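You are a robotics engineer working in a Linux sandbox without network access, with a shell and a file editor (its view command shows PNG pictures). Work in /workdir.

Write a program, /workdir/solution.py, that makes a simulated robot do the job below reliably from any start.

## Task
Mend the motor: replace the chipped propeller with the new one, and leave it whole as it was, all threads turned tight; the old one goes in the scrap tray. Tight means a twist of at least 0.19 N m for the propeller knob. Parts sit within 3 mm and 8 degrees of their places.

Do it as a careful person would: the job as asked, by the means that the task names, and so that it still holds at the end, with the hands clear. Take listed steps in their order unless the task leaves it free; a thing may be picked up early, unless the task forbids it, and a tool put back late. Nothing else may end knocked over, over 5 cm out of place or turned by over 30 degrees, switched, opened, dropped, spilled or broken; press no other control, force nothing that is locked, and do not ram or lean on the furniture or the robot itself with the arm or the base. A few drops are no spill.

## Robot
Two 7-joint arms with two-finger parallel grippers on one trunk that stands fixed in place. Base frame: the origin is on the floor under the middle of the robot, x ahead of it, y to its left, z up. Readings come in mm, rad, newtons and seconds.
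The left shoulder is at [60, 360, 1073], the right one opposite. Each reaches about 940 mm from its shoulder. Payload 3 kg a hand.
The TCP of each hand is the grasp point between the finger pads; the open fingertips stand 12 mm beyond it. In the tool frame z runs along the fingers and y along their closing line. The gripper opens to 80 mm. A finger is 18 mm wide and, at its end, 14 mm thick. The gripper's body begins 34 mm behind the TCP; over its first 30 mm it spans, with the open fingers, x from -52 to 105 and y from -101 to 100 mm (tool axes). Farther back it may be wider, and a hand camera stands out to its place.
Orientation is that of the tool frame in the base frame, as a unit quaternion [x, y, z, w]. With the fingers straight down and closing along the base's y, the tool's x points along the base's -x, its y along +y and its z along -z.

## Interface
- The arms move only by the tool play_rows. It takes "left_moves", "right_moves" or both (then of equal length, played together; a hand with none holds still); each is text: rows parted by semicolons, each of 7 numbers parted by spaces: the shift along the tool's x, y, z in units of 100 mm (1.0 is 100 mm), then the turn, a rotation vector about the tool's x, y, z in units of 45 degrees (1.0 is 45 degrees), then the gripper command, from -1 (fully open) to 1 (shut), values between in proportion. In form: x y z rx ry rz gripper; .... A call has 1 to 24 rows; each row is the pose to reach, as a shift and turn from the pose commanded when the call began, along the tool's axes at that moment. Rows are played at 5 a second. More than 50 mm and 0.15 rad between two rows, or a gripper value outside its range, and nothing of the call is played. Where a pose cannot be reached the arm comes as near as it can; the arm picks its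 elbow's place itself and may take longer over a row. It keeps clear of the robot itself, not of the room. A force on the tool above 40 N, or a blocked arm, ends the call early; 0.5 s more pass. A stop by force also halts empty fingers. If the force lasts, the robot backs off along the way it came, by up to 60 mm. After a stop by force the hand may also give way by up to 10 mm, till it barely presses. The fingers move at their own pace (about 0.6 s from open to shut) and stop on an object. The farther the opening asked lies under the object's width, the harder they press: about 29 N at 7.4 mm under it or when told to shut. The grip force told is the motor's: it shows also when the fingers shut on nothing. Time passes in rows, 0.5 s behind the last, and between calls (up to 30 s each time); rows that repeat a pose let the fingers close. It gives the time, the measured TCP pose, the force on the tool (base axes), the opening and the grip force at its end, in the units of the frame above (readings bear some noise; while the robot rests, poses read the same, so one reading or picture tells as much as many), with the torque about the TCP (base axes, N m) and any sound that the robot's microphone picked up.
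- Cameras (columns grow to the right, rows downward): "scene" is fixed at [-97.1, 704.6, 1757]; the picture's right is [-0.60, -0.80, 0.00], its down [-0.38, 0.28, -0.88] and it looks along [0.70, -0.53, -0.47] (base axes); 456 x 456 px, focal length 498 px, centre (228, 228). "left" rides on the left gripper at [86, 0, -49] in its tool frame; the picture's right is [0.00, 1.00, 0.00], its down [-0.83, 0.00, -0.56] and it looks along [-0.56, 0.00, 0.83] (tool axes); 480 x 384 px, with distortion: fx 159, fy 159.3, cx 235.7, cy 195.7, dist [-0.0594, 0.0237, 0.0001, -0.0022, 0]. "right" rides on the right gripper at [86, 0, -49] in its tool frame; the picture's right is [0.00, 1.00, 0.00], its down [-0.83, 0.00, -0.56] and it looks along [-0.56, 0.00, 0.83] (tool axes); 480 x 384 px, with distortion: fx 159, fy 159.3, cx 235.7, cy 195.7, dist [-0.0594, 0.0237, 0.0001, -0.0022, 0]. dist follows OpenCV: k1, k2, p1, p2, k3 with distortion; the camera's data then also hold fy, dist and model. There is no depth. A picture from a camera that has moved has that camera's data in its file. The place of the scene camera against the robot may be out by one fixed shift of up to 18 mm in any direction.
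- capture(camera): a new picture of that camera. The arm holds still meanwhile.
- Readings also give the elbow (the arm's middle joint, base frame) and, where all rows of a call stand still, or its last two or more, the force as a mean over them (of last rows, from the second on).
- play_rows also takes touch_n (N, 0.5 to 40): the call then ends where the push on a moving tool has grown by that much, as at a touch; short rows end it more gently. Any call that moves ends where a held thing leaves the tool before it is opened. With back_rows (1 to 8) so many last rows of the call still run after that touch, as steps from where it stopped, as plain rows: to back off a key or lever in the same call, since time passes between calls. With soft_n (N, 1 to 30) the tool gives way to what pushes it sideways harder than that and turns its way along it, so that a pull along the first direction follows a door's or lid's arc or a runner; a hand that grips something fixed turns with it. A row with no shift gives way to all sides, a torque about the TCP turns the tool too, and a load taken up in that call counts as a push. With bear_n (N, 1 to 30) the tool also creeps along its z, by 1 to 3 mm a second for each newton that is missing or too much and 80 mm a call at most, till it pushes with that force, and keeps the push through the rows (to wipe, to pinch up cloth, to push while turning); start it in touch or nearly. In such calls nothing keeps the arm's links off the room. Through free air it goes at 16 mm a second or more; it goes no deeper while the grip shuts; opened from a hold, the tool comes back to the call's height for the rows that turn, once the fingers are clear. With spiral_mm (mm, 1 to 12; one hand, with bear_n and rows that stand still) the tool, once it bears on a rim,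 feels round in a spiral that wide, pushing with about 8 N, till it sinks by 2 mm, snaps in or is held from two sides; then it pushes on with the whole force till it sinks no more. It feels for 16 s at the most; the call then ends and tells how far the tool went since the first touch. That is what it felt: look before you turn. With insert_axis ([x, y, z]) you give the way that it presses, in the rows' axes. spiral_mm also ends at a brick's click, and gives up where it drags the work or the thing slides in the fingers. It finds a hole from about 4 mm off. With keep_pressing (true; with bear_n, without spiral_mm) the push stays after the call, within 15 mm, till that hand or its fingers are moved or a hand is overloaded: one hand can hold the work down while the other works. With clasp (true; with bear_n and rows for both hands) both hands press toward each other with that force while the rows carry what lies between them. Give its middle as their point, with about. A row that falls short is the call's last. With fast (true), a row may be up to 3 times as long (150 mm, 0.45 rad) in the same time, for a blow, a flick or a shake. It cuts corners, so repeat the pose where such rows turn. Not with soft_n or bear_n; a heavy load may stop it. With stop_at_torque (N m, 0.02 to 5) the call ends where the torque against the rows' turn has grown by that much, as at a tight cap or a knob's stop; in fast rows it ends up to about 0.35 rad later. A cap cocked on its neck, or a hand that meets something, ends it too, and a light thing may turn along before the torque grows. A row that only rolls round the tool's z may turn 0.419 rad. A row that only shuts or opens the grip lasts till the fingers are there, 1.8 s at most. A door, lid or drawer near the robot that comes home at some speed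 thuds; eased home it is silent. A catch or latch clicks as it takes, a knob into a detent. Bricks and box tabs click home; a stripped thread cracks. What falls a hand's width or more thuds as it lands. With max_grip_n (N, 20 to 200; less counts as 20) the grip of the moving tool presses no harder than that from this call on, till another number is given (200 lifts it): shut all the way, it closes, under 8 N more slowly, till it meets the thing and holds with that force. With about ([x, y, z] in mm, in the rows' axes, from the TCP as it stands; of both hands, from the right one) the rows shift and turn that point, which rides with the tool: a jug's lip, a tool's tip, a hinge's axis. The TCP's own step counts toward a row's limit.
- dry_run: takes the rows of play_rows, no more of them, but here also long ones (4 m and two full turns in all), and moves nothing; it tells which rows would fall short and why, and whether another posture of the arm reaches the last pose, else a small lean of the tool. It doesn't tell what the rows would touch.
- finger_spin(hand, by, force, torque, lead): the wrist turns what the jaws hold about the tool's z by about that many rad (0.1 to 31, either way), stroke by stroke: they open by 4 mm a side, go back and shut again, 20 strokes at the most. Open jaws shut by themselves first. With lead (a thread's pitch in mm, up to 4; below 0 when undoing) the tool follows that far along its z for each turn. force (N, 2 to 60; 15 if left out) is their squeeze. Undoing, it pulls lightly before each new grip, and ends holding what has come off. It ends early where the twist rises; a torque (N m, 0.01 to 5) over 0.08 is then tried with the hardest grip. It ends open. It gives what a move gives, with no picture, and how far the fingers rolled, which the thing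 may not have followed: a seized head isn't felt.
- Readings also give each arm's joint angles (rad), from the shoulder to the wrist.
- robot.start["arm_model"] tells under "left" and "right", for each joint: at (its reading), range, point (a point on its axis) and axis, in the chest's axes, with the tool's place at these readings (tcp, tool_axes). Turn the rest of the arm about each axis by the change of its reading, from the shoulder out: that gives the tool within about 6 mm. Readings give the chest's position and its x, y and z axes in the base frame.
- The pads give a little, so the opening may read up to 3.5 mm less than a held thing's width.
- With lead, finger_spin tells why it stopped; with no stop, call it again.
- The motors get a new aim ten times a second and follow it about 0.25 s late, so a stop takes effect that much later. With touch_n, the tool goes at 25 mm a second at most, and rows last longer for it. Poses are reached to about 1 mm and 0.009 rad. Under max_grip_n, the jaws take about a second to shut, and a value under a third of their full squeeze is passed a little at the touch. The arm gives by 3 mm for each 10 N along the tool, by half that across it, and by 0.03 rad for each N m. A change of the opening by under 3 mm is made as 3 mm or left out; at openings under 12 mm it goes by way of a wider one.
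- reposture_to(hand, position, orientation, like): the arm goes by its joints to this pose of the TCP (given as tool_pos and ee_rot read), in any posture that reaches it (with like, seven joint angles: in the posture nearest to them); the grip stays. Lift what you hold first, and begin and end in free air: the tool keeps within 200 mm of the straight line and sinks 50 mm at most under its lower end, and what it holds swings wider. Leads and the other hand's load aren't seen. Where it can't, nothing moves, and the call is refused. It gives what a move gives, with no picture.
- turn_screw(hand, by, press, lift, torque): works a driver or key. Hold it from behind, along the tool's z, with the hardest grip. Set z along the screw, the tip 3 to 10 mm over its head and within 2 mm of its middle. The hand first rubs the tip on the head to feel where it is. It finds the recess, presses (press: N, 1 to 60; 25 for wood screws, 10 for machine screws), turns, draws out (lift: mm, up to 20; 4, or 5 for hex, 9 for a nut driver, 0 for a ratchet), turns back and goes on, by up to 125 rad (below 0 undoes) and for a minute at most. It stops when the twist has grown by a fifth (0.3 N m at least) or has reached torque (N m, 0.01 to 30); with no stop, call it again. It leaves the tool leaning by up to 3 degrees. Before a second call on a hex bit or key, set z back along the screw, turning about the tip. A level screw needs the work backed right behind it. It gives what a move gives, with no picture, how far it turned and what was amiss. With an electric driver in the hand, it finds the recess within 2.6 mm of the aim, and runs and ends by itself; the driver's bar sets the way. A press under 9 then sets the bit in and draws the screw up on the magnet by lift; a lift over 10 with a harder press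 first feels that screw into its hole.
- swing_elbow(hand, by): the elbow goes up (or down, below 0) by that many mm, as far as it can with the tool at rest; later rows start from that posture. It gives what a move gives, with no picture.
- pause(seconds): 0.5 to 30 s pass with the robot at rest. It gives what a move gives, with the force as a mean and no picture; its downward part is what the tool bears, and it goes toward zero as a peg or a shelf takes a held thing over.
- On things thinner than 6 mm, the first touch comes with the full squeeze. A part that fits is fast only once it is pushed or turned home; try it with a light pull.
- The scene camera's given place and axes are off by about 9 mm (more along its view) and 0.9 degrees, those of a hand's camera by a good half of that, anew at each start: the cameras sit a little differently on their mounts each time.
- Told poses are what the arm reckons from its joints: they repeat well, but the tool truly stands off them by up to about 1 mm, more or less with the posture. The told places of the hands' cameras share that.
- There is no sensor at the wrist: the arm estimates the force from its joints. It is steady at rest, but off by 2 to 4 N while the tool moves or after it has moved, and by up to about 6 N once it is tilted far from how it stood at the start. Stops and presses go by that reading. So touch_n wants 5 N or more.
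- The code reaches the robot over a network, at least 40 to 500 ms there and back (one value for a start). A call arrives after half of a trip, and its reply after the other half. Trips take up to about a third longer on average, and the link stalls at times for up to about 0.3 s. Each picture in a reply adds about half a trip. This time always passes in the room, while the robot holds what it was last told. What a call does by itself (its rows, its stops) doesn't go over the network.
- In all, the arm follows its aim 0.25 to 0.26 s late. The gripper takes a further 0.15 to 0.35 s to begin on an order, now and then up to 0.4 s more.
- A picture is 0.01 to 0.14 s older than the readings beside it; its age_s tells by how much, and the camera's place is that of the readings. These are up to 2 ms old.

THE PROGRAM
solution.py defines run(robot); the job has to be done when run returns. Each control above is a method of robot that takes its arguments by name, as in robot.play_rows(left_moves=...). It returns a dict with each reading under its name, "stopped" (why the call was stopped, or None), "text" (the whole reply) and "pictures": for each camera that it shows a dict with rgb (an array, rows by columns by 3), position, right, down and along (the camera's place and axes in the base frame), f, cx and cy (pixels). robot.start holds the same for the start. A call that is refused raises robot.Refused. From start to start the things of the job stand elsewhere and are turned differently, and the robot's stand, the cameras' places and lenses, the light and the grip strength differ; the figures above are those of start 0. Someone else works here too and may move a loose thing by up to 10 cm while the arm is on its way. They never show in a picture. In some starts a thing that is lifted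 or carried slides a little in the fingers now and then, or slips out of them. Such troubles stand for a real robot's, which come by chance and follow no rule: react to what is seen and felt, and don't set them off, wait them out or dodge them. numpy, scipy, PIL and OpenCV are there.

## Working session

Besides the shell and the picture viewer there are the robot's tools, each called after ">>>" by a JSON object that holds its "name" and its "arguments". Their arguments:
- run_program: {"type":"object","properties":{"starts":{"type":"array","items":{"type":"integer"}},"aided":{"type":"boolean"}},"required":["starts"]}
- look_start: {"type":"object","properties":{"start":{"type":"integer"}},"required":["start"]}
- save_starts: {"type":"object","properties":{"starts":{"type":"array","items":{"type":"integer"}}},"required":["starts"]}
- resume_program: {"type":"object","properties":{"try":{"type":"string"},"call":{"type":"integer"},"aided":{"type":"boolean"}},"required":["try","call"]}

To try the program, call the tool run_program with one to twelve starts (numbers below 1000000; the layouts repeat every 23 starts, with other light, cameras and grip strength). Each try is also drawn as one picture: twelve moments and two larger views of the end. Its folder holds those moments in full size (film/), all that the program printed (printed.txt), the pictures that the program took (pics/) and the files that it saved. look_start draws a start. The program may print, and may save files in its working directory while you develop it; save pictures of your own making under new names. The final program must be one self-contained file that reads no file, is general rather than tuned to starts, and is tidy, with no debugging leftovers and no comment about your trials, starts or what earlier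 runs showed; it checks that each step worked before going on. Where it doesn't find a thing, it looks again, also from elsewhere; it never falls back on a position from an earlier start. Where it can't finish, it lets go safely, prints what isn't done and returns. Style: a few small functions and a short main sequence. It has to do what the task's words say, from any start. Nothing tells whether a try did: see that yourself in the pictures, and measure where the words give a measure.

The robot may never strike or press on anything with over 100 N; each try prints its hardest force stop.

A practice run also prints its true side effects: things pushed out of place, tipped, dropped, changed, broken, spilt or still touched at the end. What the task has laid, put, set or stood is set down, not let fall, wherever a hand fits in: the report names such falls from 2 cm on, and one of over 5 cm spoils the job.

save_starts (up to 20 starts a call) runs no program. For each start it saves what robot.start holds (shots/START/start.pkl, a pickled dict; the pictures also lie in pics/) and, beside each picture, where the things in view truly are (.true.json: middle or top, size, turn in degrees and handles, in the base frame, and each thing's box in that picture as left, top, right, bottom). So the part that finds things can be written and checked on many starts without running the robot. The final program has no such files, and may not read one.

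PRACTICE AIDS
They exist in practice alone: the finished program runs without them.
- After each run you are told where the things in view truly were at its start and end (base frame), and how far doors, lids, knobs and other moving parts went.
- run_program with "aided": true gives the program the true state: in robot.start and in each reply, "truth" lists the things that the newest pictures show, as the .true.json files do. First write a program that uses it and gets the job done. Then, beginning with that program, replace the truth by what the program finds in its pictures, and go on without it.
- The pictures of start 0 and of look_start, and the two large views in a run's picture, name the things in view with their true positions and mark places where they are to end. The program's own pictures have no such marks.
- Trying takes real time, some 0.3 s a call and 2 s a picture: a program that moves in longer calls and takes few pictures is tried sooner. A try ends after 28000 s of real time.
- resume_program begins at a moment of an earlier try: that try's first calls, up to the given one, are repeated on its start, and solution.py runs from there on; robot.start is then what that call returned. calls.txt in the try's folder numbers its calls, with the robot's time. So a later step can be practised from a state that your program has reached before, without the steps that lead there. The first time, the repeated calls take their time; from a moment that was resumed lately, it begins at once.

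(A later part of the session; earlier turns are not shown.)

>>> {"name": "run_program", "arguments": {"starts": [160,161,162,163,164,165,166,167,168,169,170,171], "aided": false}}

```text
start 160: the program ran to its end; ended at 839 s after 237 calls; force stops 0; side effects: none; picture: runs/049_start160/film.png
truly, at the start (base frame, mm): new propeller middle [747.0, 359.0, 760.0], turned 4.0 degrees; anode washer middle [786.0, 150.0, 1008.0], turned -83.0 degrees; propeller knob middle [787.0, 147.0, 1022.0], turned -83.0 degrees; chipped propeller middle [786.0, 150.0, 983.0], turned -83.0 degrees; scrap tray top [777.0, -122.0, 744.0], turned -70.0 degrees
truly, at the end (base frame, mm): new propeller middle [787.0, 150.0, 983.0], turned -83.0 degrees; anode washer middle [787.0, 150.0, 1008.0], turned 157.0 degrees; propeller knob middle [784.0, 152.0, 1022.0], turned 156.0 degrees; chipped propeller middle [774.0, -116.0, 764.0], turned -67.0 degrees; scrap tray top [777.0, -122.0, 744.0], turned -70.0 degrees
Done: find the things.
Done: take the knob off.
Done: take the washer off.
Done: scrap the chipped propeller.
Done: fit the new propeller.
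Done: put the washer back.
Done: screw the knob on tight.

start 161: the program ran to its end; ended at 985 s after 297 calls; force stops 0; side effects: none; picture: runs/049_start161/film.png
truly, at the start (base frame, mm): new propeller middle [773.0, 284.0, 760.0], turned 38.0 degrees; anode washer middle [764.0, 123.0, 1008.0], turned -83.0 degrees; propeller knob middle [764.0, 120.0, 1022.0], turned -83.0 degrees; chipped propeller middle [764.0, 123.0, 983.0], turned -83.0 degrees; scrap tray top [780.0, -214.0, 744.0], turned -69.0 degrees
truly, at the end (base frame, mm): new propeller middle [764.0, 123.0, 983.0], turned 96.0 degrees; anode washer middle [763.0, 123.0, 1008.0], turned -117.0 degrees; propeller knob middle [761.0, 124.0, 1022.0], turned 155.0 degrees; chipped propeller middle [780.0, -218.0, 764.0], turned -66.0 degrees; scrap tray top [780.0, -214.0, 744.0], turned -69.0 degrees
Done: find the things.
Done: take the knob off.
Done: take the washer off.
Done: scrap the chipped propeller.
Trying again: the new propeller slipped out of the fingers.
Trying again: the new propeller slipped out of the fingers.
Trying again: the new propeller has slid in the fingers.
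Done: fit the new propeller.
Done: put the washer back.
Done: screw the knob on tight.

start 162: the program ran to its end; ended at 485 s after 127 calls; force stops 0; side effects: none; picture: runs/049_start162/film.png
truly, at the start (base frame, mm): new propeller middle [659.0, 391.0, 760.0], turned -100.0 degrees; anode washer middle [728.0, 70.0, 1008.0], turned -83.0 degrees; propeller knob middle [729.0, 67.0, 1022.0], turned -83.0 degrees; chipped propeller middle [728.0, 70.0, 983.0], turned -83.0 degrees; scrap tray top [709.0, -187.0, 744.0], turned -80.0 degrees
truly, at the end (base frame, mm): new propeller middle [659.0, 391.0, 760.0], turned -100.0 degrees; anode washer middle [95.0, 157.0, 51.0], turned -148.0 degrees; propeller knob middle [569.0, 142.0, 748.0], turned -114.0 degrees; chipped propeller middle [728.0, 70.0, 983.0], turned -84.0 degrees; scrap tray top [709.0, -187.0, 744.0], turned -80.0 degrees
Done: find the things.
Trying again: the knob slipped out of the fingers.
Trying again: the knob slipped out of the fingers.
Done: take the knob off.
Trying again: the washer slipped out of the fingers.
Stopped: the washer is not to be found. Not done: take the washer off, scrap the chipped propeller, fit the new propeller, put the washer back, screw the knob on tight.

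start 163: the program ran to its end; ended at 1119 s after 357 calls; force stops 2, the hardest at 77 N; side effects: none; picture: runs/049_start163/film.png
truly, at the start (base frame, mm): new propeller middle [621.0, 119.0, 760.0], turned 169.0 degrees; anode washer middle [714.0, -58.0, 1008.0], turned -88.0 degrees; propeller knob middle [714.0, -61.0, 1022.0], turned -88.0 degrees; chipped propeller middle [714.0, -58.0, 983.0], turned -88.0 degrees; scrap tray top [711.0, -328.0, 744.0], turned -68.0 degrees
truly, at the end (base frame, mm): new propeller middle [714.0, -58.0, 983.0], turned 91.0 degrees; anode washer middle [714.0, -58.0, 1008.0], turned -154.0 degrees; propeller knob middle [716.0, -56.0, 1022.0], turned 30.0 degrees; chipped propeller middle [701.0, -339.0, 764.0], turned -64.0 degrees; scrap tray top [711.0, -328.0, 744.0], turned -68.0 degrees
Done: find the things.
Done: take the knob off.
Done: take the washer off.
Done: scrap the chipped propeller.
Trying again: the new propeller slipped out of the fingers.
Trying again: the fingers missed the new propeller.
Trying again: the right hand was stopped in row 2 (right hand): the force on the tool passed its limit at 40 N (the readings are from after the stop); the commanded pose is now the measured one.
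Trying again: the new propeller slipped out of the fingers.
Done: fit the new propeller.
Trying again: the washer slipped out of the fingers.
Done: put the washer back.
Done: screw the knob on tight.

start 164: the program ran to its end; ended at 778 s after 232 calls; force stops 0; side effects: none; picture: runs/049_start164/film.png
truly, at the start (base frame, mm): new propeller middle [592.0, 180.0, 760.0], turned 110.0 degrees; anode washer middle [679.0, -63.0, 1008.0], turned -97.0 degrees; propeller knob middle [679.0, -66.0, 1022.0], turned -97.0 degrees; chipped propeller middle [679.0, -63.0, 983.0], turned -97.0 degrees; scrap tray top [623.0, -357.0, 744.0], turned -113.0 degrees
truly, at the end (base frame, mm): new propeller middle [679.0, -63.0, 983.0], turned 83.0 degrees; anode washer middle [679.0, -63.0, 1008.0], turned -129.0 degrees; propeller knob middle [677.0, -61.0, 1022.0], turned 141.0 degrees; chipped propeller middle [625.0, -365.0, 764.0], turned -107.0 degrees; scrap tray top [623.0, -357.0, 744.0], turned -113.0 degrees
Done: find the things.
Done: take the knob off.
Done: take the washer off.
Done: scrap the chipped propeller.
Trying again: the new propeller has slid in the fingers.
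Done: fit the new propeller.
Done: put the washer back.
Done: screw the knob on tight.

start 165: the program ran to its end; ended at 767 s after 203 calls; force stops 0; side effects: none; picture: runs/049_start165/film.png
truly, at the start (base frame, mm): new propeller middle [690.0, 300.0, 760.0], turned -157.0 degrees; anode washer middle [720.0, 86.0, 1008.0], turned -87.0 degrees; propeller knob middle [720.0, 83.0, 1022.0], turned -87.0 degrees; chipped propeller middle [720.0, 86.0, 983.0], turned -87.0 degrees; scrap tray top [622.0, -166.0, 744.0], turned -80.0 degrees
truly, at the end (base frame, mm): new propeller middle [720.0, 85.0, 983.0], turned 92.0 degrees; anode washer middle [720.0, 85.0, 1008.0], turned -58.0 degrees; propeller knob middle [722.0, 87.0, 1022.0], turned 34.0 degrees; chipped propeller middle [621.0, -169.0, 764.0], turned -75.0 degrees; scrap tray top [622.0, -166.0, 744.0], turned -80.0 degrees
Done: find the things.
Done: take the knob off.
Done: take the washer off.
Done: scrap the chipped propeller.
Done: fit the new propeller.
Done: put the washer back.
Done: screw the knob on tight.

start 166: the program ran to its end; ended at 965 s after 311 calls; force stops 0; side effects: none; picture: runs/049_start166/film.png
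truly, at the start (base frame, mm): new propeller middle [742.0, 87.0, 760.0], turned 58.0 degrees; anode washer middle [693.0, -112.0, 1008.0], turned -91.0 degrees; propeller knob middle [693.0, -115.0, 1022.0], turned -91.0 degrees; chipped propeller middle [693.0, -112.0, 983.0], turned -91.0 degrees; scrap tray top [657.0, -434.0, 744.0], turned -107.0 degrees
truly, at the end (base frame, mm): new propeller middle [693.0, -112.0, 983.0], turned 89.0 degrees; anode washer middle [693.0, -112.0, 1008.0], turned -64.0 degrees; propeller knob middle [693.0, -115.0, 1022.0], turned -91.0 degrees; chipped propeller middle [656.0, -435.0, 764.0], turned -103.0 degrees; scrap tray top [657.0, -434.0, 744.0], turned -107.0 degrees
Done: find the things.
Trying again: the knob slipped out of the fingers.
Trying again: the knob slipped out of the fingers.
Done: take the knob off.
Done: take the washer off.
Done: scrap the chipped propeller.
Done: fit the new propeller.
Trying again: the washer slipped out of the fingers.
Done: put the washer back.
Done: screw the knob on tight.

start 167: the program ran to its end; ended at 772 s after 209 calls; force stops 0; side effects: none; picture: runs/049_start167/film.png
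truly, at the start (base frame, mm): new propeller middle [607.0, 139.0, 760.0], turned 175.0 degrees; anode washer middle [693.0, -18.0, 1008.0], turned -87.0 degrees; propeller knob middle [693.0, -21.0, 1022.0], turned -87.0 degrees; chipped propeller middle [693.0, -18.0, 983.0], turned -87.0 degrees; scrap tray top [642.0, -247.0, 744.0], turned -94.0 degrees
truly, at the end (base frame, mm): new propeller middle [693.0, -17.0, 983.0], turned -88.0 degrees; anode washer middle [693.0, -17.0, 1008.0], turned -178.0 degrees; propeller knob middle [695.0, -16.0, 1022.0], turned 32.0 degrees; chipped propeller middle [642.0, -249.0, 764.0], turned -90.0 degrees; scrap tray top [642.0, -247.0, 744.0], turned -94.0 degrees
Done: find the things.
Done: take the knob off.
Done: take the washer off.
Done: scrap the chipped propeller.
Done: fit the new propeller.
Done: put the washer back.
Done: screw the knob on tight.

start 168: the program ran to its end; ended at 1031 s after 359 calls; force stops 0; side effects: none; picture: runs/049_start168/film.png
truly, at the start (base frame, mm): new propeller middle [666.0, 226.0, 760.0], turned 11.0 degrees; anode washer middle [733.0, 50.0, 1008.0], turned -91.0 degrees; propeller knob middle [733.0, 47.0, 1022.0], turned -91.0 degrees; chipped propeller middle [733.0, 50.0, 983.0], turned -91.0 degrees; scrap tray top [671.0, -253.0, 744.0], turned -118.0 degrees
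truly, at the end (base frame, mm): new propeller middle [733.0, 50.0, 983.0], turned 87.0 degrees; anode washer middle [733.0, 50.0, 1008.0], turned -89.0 degrees; propeller knob middle [736.0, 51.0, 1022.0], turned 28.0 degrees; chipped propeller middle [668.0, -254.0, 764.0], turned -114.0 degrees; scrap tray top [671.0, -253.0, 744.0], turned -118.0 degrees
Done: find the things.
Done: take the knob off.
Done: take the washer off.
Done: scrap the chipped propeller.
Trying again: the new propeller slipped out of the fingers.
Trying again: the new propeller slipped out of the fingers.
Trying again: the new propeller slipped out of the fingers.
Trying again: the new propeller has slid in the fingers.
Trying again: the new propeller has slid in the fingers.
Done: fit the new propeller.
Done: put the washer back.
Done: screw the knob on tight.

start 169: the program ran to its end; ended at 839 s after 229 calls; force stops 0; side effects: none; picture: runs/049_start169/film.png
truly, at the start (base frame, mm): new propeller middle [536.0, 385.0, 760.0], turned 134.0 degrees; anode washer middle [676.0, 90.0, 1008.0], turned -84.0 degrees; propeller knob middle [677.0, 87.0, 1022.0], turned -84.0 degrees; chipped propeller middle [676.0, 90.0, 983.0], turned -84.0 degrees; scrap tray top [629.0, -203.0, 744.0], turned -95.0 degrees
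truly, at the end (base frame, mm): new propeller middle [676.0, 90.0, 983.0], turned 95.0 degrees; anode washer middle [676.0, 90.0, 1008.0], turned 155.0 degrees; propeller knob middle [679.0, 92.0, 1022.0], turned 34.0 degrees; chipped propeller middle [630.0, -201.0, 764.0], turned -90.0 degrees; scrap tray top [629.0, -203.0, 744.0], turned -95.0 degrees
Done: find the things.
Done: take the knob off.
Done: take the washer off.
Done: scrap the chipped propeller.
Done: fit the new propeller.
Done: put the washer back.
Done: screw the knob on tight.

start 170: the program ran to its end; ended at 842 s after 269 calls; force stops 0; side effects: none; picture: runs/049_start170/film.png
truly, at the start (base frame, mm): new propeller middle [636.0, 269.0, 760.0], turned -6.0 degrees; anode washer middle [690.0, 90.0, 1008.0], turned -83.0 degrees; propeller knob middle [690.0, 87.0, 1022.0], turned -83.0 degrees; chipped propeller middle [690.0, 90.0, 983.0], turned -83.0 degrees; scrap tray top [696.0, -148.0, 744.0], turned -96.0 degrees
truly, at the end (base frame, mm): new propeller middle [690.0, 90.0, 983.0], turned -84.0 degrees; anode washer middle [689.0, 90.0, 1008.0], turned 162.0 degrees; propeller knob middle [692.0, 92.0, 1022.0], turned 35.0 degrees; chipped propeller middle [685.0, -155.0, 764.0], turned -93.0 degrees; scrap tray top [696.0, -148.0, 744.0], turned -96.0 degrees
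Done: find the things.
Done: take the knob off.
Done: take the washer off.
Done: scrap the chipped propeller.
Trying again: the new propeller slipped out of the fingers.
Trying again: the new propeller slipped out of the fingers.
Done: fit the new propeller.
Done: put the washer back.
Done: screw the knob on tight.

start 171: the program ran to its end; ended at 529 s after 128 calls; force stops 0; side effects: prop anode on the floor; picture: runs/049_start171/film.png
truly, at the start (base frame, mm): new propeller middle [775.0, 189.0, 760.0], turned 106.0 degrees; anode washer middle [738.0, -29.0, 1008.0], turned -88.0 degrees; propeller knob middle [739.0, -32.0, 1022.0], turned -88.0 degrees; chipped propeller middle [738.0, -29.0, 983.0], turned -88.0 degrees; scrap tray top [666.0, -279.0, 744.0], turned -113.0 degrees
truly, at the end (base frame, mm): new propeller middle [775.0, 189.0, 760.0], turned 106.0 degrees; anode washer middle [351.0, -17.0, 5.0], turned 100.0 degrees; propeller knob middle [594.0, -156.0, 748.0], turned -105.0 degrees; chipped propeller middle [738.0, -29.0, 983.0], turned -88.0 degrees; scrap tray top [666.0, -279.0, 744.0], turned -113.0 degrees
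Done: find the things.
Done: take the knob off.
Trying again: the washer slipped out of the fingers.
Trying again: the fingers missed the washer.
Trying again: the fingers missed the washer.
Stopped: the washer is not to be found. Not done: take the washer off, scrap the chipped propeller, fit the new propeller, put the washer back, screw the knob on tight.
```

>>> {"name": "run_program", "arguments": {"starts": [172,173,174,175,176,177,178,179,180,181,182,183], "aided": false}}

```text
start 172: the program ran to its end; ended at 847 s after 229 calls; force stops 0; side effects: none; picture: runs/050_start172/film.png
truly, at the start (base frame, mm): new propeller middle [711.0, 277.0, 760.0], turned -170.0 degrees; anode washer middle [715.0, 7.0, 1008.0], turned -94.0 degrees; propeller knob middle [715.0, 4.0, 1022.0], turned -94.0 degrees; chipped propeller middle [715.0, 7.0, 983.0], turned -94.0 degrees; scrap tray top [614.0, -206.0, 744.0], turned -96.0 degrees
truly, at the end (base frame, mm): new propeller middle [715.0, 6.0, 983.0], turned 85.0 degrees; anode washer middle [716.0, 7.0, 1008.0], turned -93.0 degrees; propeller knob middle [713.0, 8.0, 1022.0], turned 146.0 degrees; chipped propeller middle [614.0, -209.0, 764.0], turned -91.0 degrees; scrap tray top [614.0, -206.0, 744.0], turned -96.0 degrees
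Done: find the things.
Done: take the knob off.
Done: take the washer off.
Done: scrap the chipped propeller.
Done: fit the new propeller.
Done: put the washer back.
Done: screw the knob on tight.

start 173: the program ran to its end; ended at 813 s after 228 calls; force stops 0; side effects: none; picture: runs/050_start173/film.png
truly, at the start (base frame, mm): new propeller middle [632.0, 438.0, 760.0], turned -126.0 degrees; anode washer middle [709.0, 100.0, 1008.0], turned -85.0 degrees; propeller knob middle [710.0, 97.0, 1022.0], turned -85.0 degrees; chipped propeller middle [709.0, 100.0, 983.0], turned -85.0 degrees; scrap tray top [714.0, -204.0, 744.0], turned -97.0 degrees
truly, at the end (base frame, mm): new propeller middle [710.0, 100.0, 983.0], turned 95.0 degrees; anode washer middle [709.0, 100.0, 1008.0], turned -111.0 degrees; propeller knob middle [707.0, 101.0, 1022.0], turned 156.0 degrees; chipped propeller middle [717.0, -215.0, 764.0], turned -93.0 degrees; scrap tray top [714.0, -204.0, 744.0], turned -97.0 degrees
Done: find the things.
Done: take the knob off.
Done: take the washer off.
Done: scrap the chipped propeller.
Done: fit the new propeller.
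Done: put the washer back.
Done: screw the knob on tight.

start 174: the program ran to its end; ended at 785 s after 213 calls; force stops 0; side effects: none; picture: runs/050_start174/film.png
truly, at the start (base frame, mm): new propeller middle [694.0, 454.0, 760.0], turned -25.0 degrees; anode washer middle [699.0, 127.0, 1008.0], turned -84.0 degrees; propeller knob middle [700.0, 124.0, 1022.0], turned -84.0 degrees; chipped propeller middle [699.0, 127.0, 983.0], turned -84.0 degrees; scrap tray top [610.0, -101.0, 744.0], turned -96.0 degrees
truly, at the end (base frame, mm): new propeller middle [699.0, 127.0, 983.0], turned -84.0 degrees; anode washer middle [699.0, 127.0, 1008.0], turned -78.0 degrees; propeller knob middle [697.0, 128.0, 1022.0], turned 156.0 degrees; chipped propeller middle [612.0, -102.0, 764.0], turned -92.0 degrees; scrap tray top [610.0, -101.0, 744.0], turned -96.0 degrees
Done: find the things.
Done: take the knob off.
Done: take the washer off.
Done: scrap the chipped propeller.
Done: fit the new propeller.
Done: put the washer back.
Done: screw the knob on tight.

start 175: the program ran to its end; ended at 922 s after 279 calls; force stops 0; side effects: none; picture: runs/050_start175/film.png
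truly, at the start (base frame, mm): new propeller middle [598.0, 13.0, 760.0], turned 86.0 degrees; anode washer middle [732.0, -83.0, 1008.0], turned -93.0 degrees; propeller knob middle [732.0, -86.0, 1022.0], turned -93.0 degrees; chipped propeller middle [732.0, -83.0, 983.0], turned -93.0 degrees; scrap tray top [637.0, -355.0, 744.0], turned -100.0 degrees
truly, at the end (base frame, mm): new propeller middle [732.0, -83.0, 983.0], turned 86.0 degrees; anode washer middle [733.0, -83.0, 1008.0], turned -154.0 degrees; propeller knob middle [730.0, -82.0, 1022.0], turned 149.0 degrees; chipped propeller middle [641.0, -354.0, 764.0], turned -95.0 degrees; scrap tray top [637.0, -355.0, 744.0], turned -100.0 degrees
Done: find the things.
Done: take the knob off.
Done: take the washer off.
Done: scrap the chipped propeller.
Done: fit the new propeller.
Done: put the washer back.
Trying again: the knob has slid in the fingers.
Trying again: the knob slipped out of the fingers.
Done: screw the knob on tight.

start 176: the program ran to its end; ended at 794 s after 234 calls; force stops 0; side effects: none; picture: runs/050_start176/film.png
truly, at the start (base frame, mm): new propeller middle [712.0, 445.0, 760.0], turned 73.0 degrees; anode washer middle [781.0, 153.0, 1008.0], turned -85.0 degrees; propeller knob middle [782.0, 150.0, 1022.0], turned -85.0 degrees; chipped propeller middle [781.0, 153.0, 983.0], turned -85.0 degrees; scrap tray top [761.0, -142.0, 744.0], turned -56.0 degrees
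truly, at the end (base frame, mm): new propeller middle [781.0, 153.0, 983.0], turned -86.0 degrees; anode washer middle [781.0, 153.0, 1008.0], turned 157.0 degrees; propeller knob middle [779.0, 154.0, 1022.0], turned 155.0 degrees; chipped propeller middle [764.0, -149.0, 764.0], turned -52.0 degrees; scrap tray top [761.0, -142.0, 744.0], turned -56.0 degrees
Done: find the things.
Done: take the knob off.
Done: take the washer off.
Done: scrap the chipped propeller.
Done: fit the new propeller.
Done: put the washer back.
Done: screw the knob on tight.

start 177: the program ran to its end; ended at 895 s after 272 calls; force stops 0; side effects: none; picture: runs/050_start177/film.png
truly, at the start (base frame, mm): new propeller middle [626.0, 175.0, 760.0], turned -171.0 degrees; anode washer middle [682.0, -58.0, 1008.0], turned -85.0 degrees; propeller knob middle [683.0, -61.0, 1022.0], turned -85.0 degrees; chipped propeller middle [682.0, -58.0, 983.0], turned -85.0 degrees; scrap tray top [700.0, -302.0, 744.0], turned -116.0 degrees
truly, at the end (base frame, mm): new propeller middle [683.0, -58.0, 983.0], turned -86.0 degrees; anode washer middle [683.0, -58.0, 1008.0], turned -116.0 degrees; propeller knob middle [683.0, -61.0, 1022.0], turned -86.0 degrees; chipped propeller middle [693.0, -316.0, 764.0], turned -122.0 degrees; scrap tray top [700.0, -302.0, 744.0], turned -116.0 degrees
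Done: find the things.
Done: take the knob off.
Trying again: the washer slipped out of the fingers.
Done: take the washer off.
Done: scrap the chipped propeller.
Done: fit the new propeller.
Done: put the washer back.
Trying again: the knob has slid in the fingers.
Trying again: the knob has slid in the fingers.
Done: screw the knob on tight.

start 178: the program ran to its end; ended at 852 s after 256 calls; force stops 0; side effects: none; picture: runs/050_start178/film.png
truly, at the start (base frame, mm): new propeller middle [574.0, 216.0, 760.0], turned -116.0 degrees; anode washer middle [700.0, 114.0, 1008.0], turned -87.0 degrees; propeller knob middle [700.0, 111.0, 1022.0], turned -87.0 degrees; chipped propeller middle [700.0, 114.0, 983.0], turned -87.0 degrees; scrap tray top [617.0, -192.0, 744.0], turned -105.0 degrees
truly, at the end (base frame, mm): new propeller middle [700.0, 113.0, 983.0], turned -88.0 degrees; anode washer middle [701.0, 113.0, 1008.0], turned 122.0 degrees; propeller knob middle [703.0, 115.0, 1022.0], turned 32.0 degrees; chipped propeller middle [613.0, -193.0, 764.0], turned -101.0 degrees; scrap tray top [617.0, -192.0, 744.0], turned -105.0 degrees
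Done: find the things.
Done: take the knob off.
Trying again: the washer slipped out of the fingers.
Trying again: the washer slipped out of the fingers.
Done: take the washer off.
Done: scrap the chipped propeller.
Trying again: the new propeller slipped out of the fingers.
Done: fit the new propeller.
Done: put the washer back.
Done: screw the knob on tight.

start 179: the program ran to its end; ended at 849 s after 238 calls; force stops 0; side effects: none; picture: runs/050_start179/film.png
truly, at the start (base frame, mm): new propeller middle [703.0, 209.0, 760.0], turned 6.0 degrees; anode washer middle [747.0, 37.0, 1008.0], turned -94.0 degrees; propeller knob middle [747.0, 34.0, 1022.0], turned -94.0 degrees; chipped propeller middle [747.0, 37.0, 983.0], turned -94.0 degrees; scrap tray top [619.0, -234.0, 744.0], turned -101.0 degrees
truly, at the end (base frame, mm): new propeller middle [747.0, 37.0, 983.0], turned -93.0 degrees; anode washer middle [747.0, 37.0, 1008.0], turned -123.0 degrees; propeller knob middle [750.0, 38.0, 1022.0], turned 28.0 degrees; chipped propeller middle [625.0, -235.0, 764.0], turned -97.0 degrees; scrap tray top [619.0, -234.0, 744.0], turned -101.0 degrees
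Done: find the things.
Done: take the knob off.
Done: take the washer off.
Done: scrap the chipped propeller.
Done: fit the new propeller.
Done: put the washer back.
Done: screw the knob on tight.

start 180: the program ran to its end; ended at 1032 s after 331 calls; force stops 0; side effects: none; picture: runs/050_start180/film.png
truly, at the start (base frame, mm): new propeller middle [772.0, 29.0, 760.0], turned 115.0 degrees; anode washer middle [749.0, -175.0, 1008.0], turned -95.0 degrees; propeller knob middle [749.0, -178.0, 1022.0], turned -95.0 degrees; chipped propeller middle [749.0, -175.0, 983.0], turned -95.0 degrees; scrap tray top [721.0, -428.0, 744.0], turned -127.0 degrees
truly, at the end (base frame, mm): new propeller middle [750.0, -175.0, 983.0], turned 85.0 degrees; anode washer middle [749.0, -175.0, 1008.0], turned -158.0 degrees; propeller knob middle [752.0, -174.0, 1022.0], turned 23.0 degrees; chipped propeller middle [706.0, -438.0, 764.0], turned -122.0 degrees; scrap tray top [721.0, -428.0, 744.0], turned -127.0 degrees
Done: find the things.
Done: take the knob off.
Done: take the washer off.
Done: scrap the chipped propeller.
Trying again: the new propeller slipped out of the fingers.
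Done: fit the new propeller.
Trying again: the washer slipped out of the fingers.
Done: put the washer back.
Trying again: the knob has slid in the fingers.
Trying again: the knob sits askew in the fingers.
Trying again: the knob has slid in the fingers.
Done: screw the knob on tight.

start 181: the program ran to its end; ended at 846 s after 223 calls; force stops 0; side effects: none; picture: runs/050_start181/film.png
truly, at the start (base frame, mm): new propeller middle [786.0, 149.0, 760.0], turned -128.0 degrees; anode washer middle [751.0, -53.0, 1008.0], turned -95.0 degrees; propeller knob middle [751.0, -56.0, 1022.0], turned -95.0 degrees; chipped propeller middle [751.0, -53.0, 983.0], turned -95.0 degrees; scrap tray top [668.0, -293.0, 744.0], turned -77.0 degrees
truly, at the end (base frame, mm): new propeller middle [751.0, -53.0, 983.0], turned -95.0 degrees; anode washer middle [751.0, -52.0, 1008.0], turned -38.0 degrees; propeller knob middle [754.0, -52.0, 1022.0], turned 23.0 degrees; chipped propeller middle [668.0, -294.0, 764.0], turned -72.0 degrees; scrap tray top [668.0, -293.0, 744.0], turned -77.0 degrees
Done: find the things.
Done: take the knob off.
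Done: take the washer off.
Done: scrap the chipped propeller.
Done: fit the new propeller.
Done: put the washer back.
Done: screw the knob on tight.

start 182: the program ran to its end; ended at 569 s after 170 calls; force stops 0; side effects: prop old was dropped, not set down; picture: runs/050_start182/film.png
truly, at the start (base frame, mm): new propeller middle [726.0, 137.0, 760.0], turned 24.0 degrees; anode washer middle [713.0, -52.0, 1008.0], turned -93.0 degrees; propeller knob middle [713.0, -55.0, 1022.0], turned -93.0 degrees; chipped propeller middle [713.0, -52.0, 983.0], turned -93.0 degrees; scrap tray top [579.0, -276.0, 744.0], turned -90.0 degrees
truly, at the end (base frame, mm): new propeller middle [726.0, 137.0, 760.0], turned 24.0 degrees; anode washer middle [554.0, 20.0, 745.0], turned -35.0 degrees; propeller knob middle [563.0, -60.0, 748.0], turned -125.0 degrees; chipped propeller middle [140.0, 123.0, 74.0], turned -78.0 degrees; scrap tray top [579.0, -276.0, 744.0], turned -90.0 degrees
Done: find the things.
Trying again: the knob slipped out of the fingers.
Done: take the knob off.
Done: take the washer off.
Trying again: the chipped propeller slipped out of the fingers.
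Stopped: the chipped propeller is not to be found. Not done: scrap the chipped propeller, fit the new propeller, put the washer back, screw the knob on tight.

start 183: the program ran to its end; ended at 896 s after 244 calls; force stops 0; side effects: none; picture: runs/050_start183/film.png
truly, at the start (base frame, mm): new propeller middle [747.0, 359.0, 760.0], turned 4.0 degrees; anode washer middle [786.0, 150.0, 1008.0], turned -83.0 degrees; propeller knob middle [787.0, 147.0, 1022.0], turned -83.0 degrees; chipped propeller middle [786.0, 150.0, 983.0], turned -83.0 degrees; scrap tray top [777.0, -122.0, 744.0], turned -70.0 degrees
truly, at the end (base frame, mm): new propeller middle [787.0, 150.0, 983.0], turned -83.0 degrees; anode washer middle [787.0, 151.0, 1008.0], turned 163.0 degrees; propeller knob middle [789.0, 152.0, 1022.0], turned 38.0 degrees; chipped propeller middle [778.0, -122.0, 764.0], turned -66.0 degrees; scrap tray top [777.0, -122.0, 744.0], turned -70.0 degrees
Done: find the things.
Done: take the knob off.
Done: take the washer off.
Done: scrap the chipped propeller.
Done: fit the new propeller.
Done: put the washer back.
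Done: screw the knob on tight.
```

```bash
cd /workdir && cmp main.py solution.py && cmp main.py main_v13.py && echo same && wc -l solution.py && ls runs | tail -30
```

```text
same
1077 solution.py
046_start156
046_start157
046_start158
046_start159
047_start148
048_start148
049_start160
049_start161
049_start162
049_start163
049_start164
049_start165
049_start166
049_start167
049_start168
049_start169
049_start170
049_start171
050_start172
050_start173
050_start174
050_start175
050_start176
050_start177
050_start178
050_start179
050_start180
050_start181
050_start182
050_start183
```

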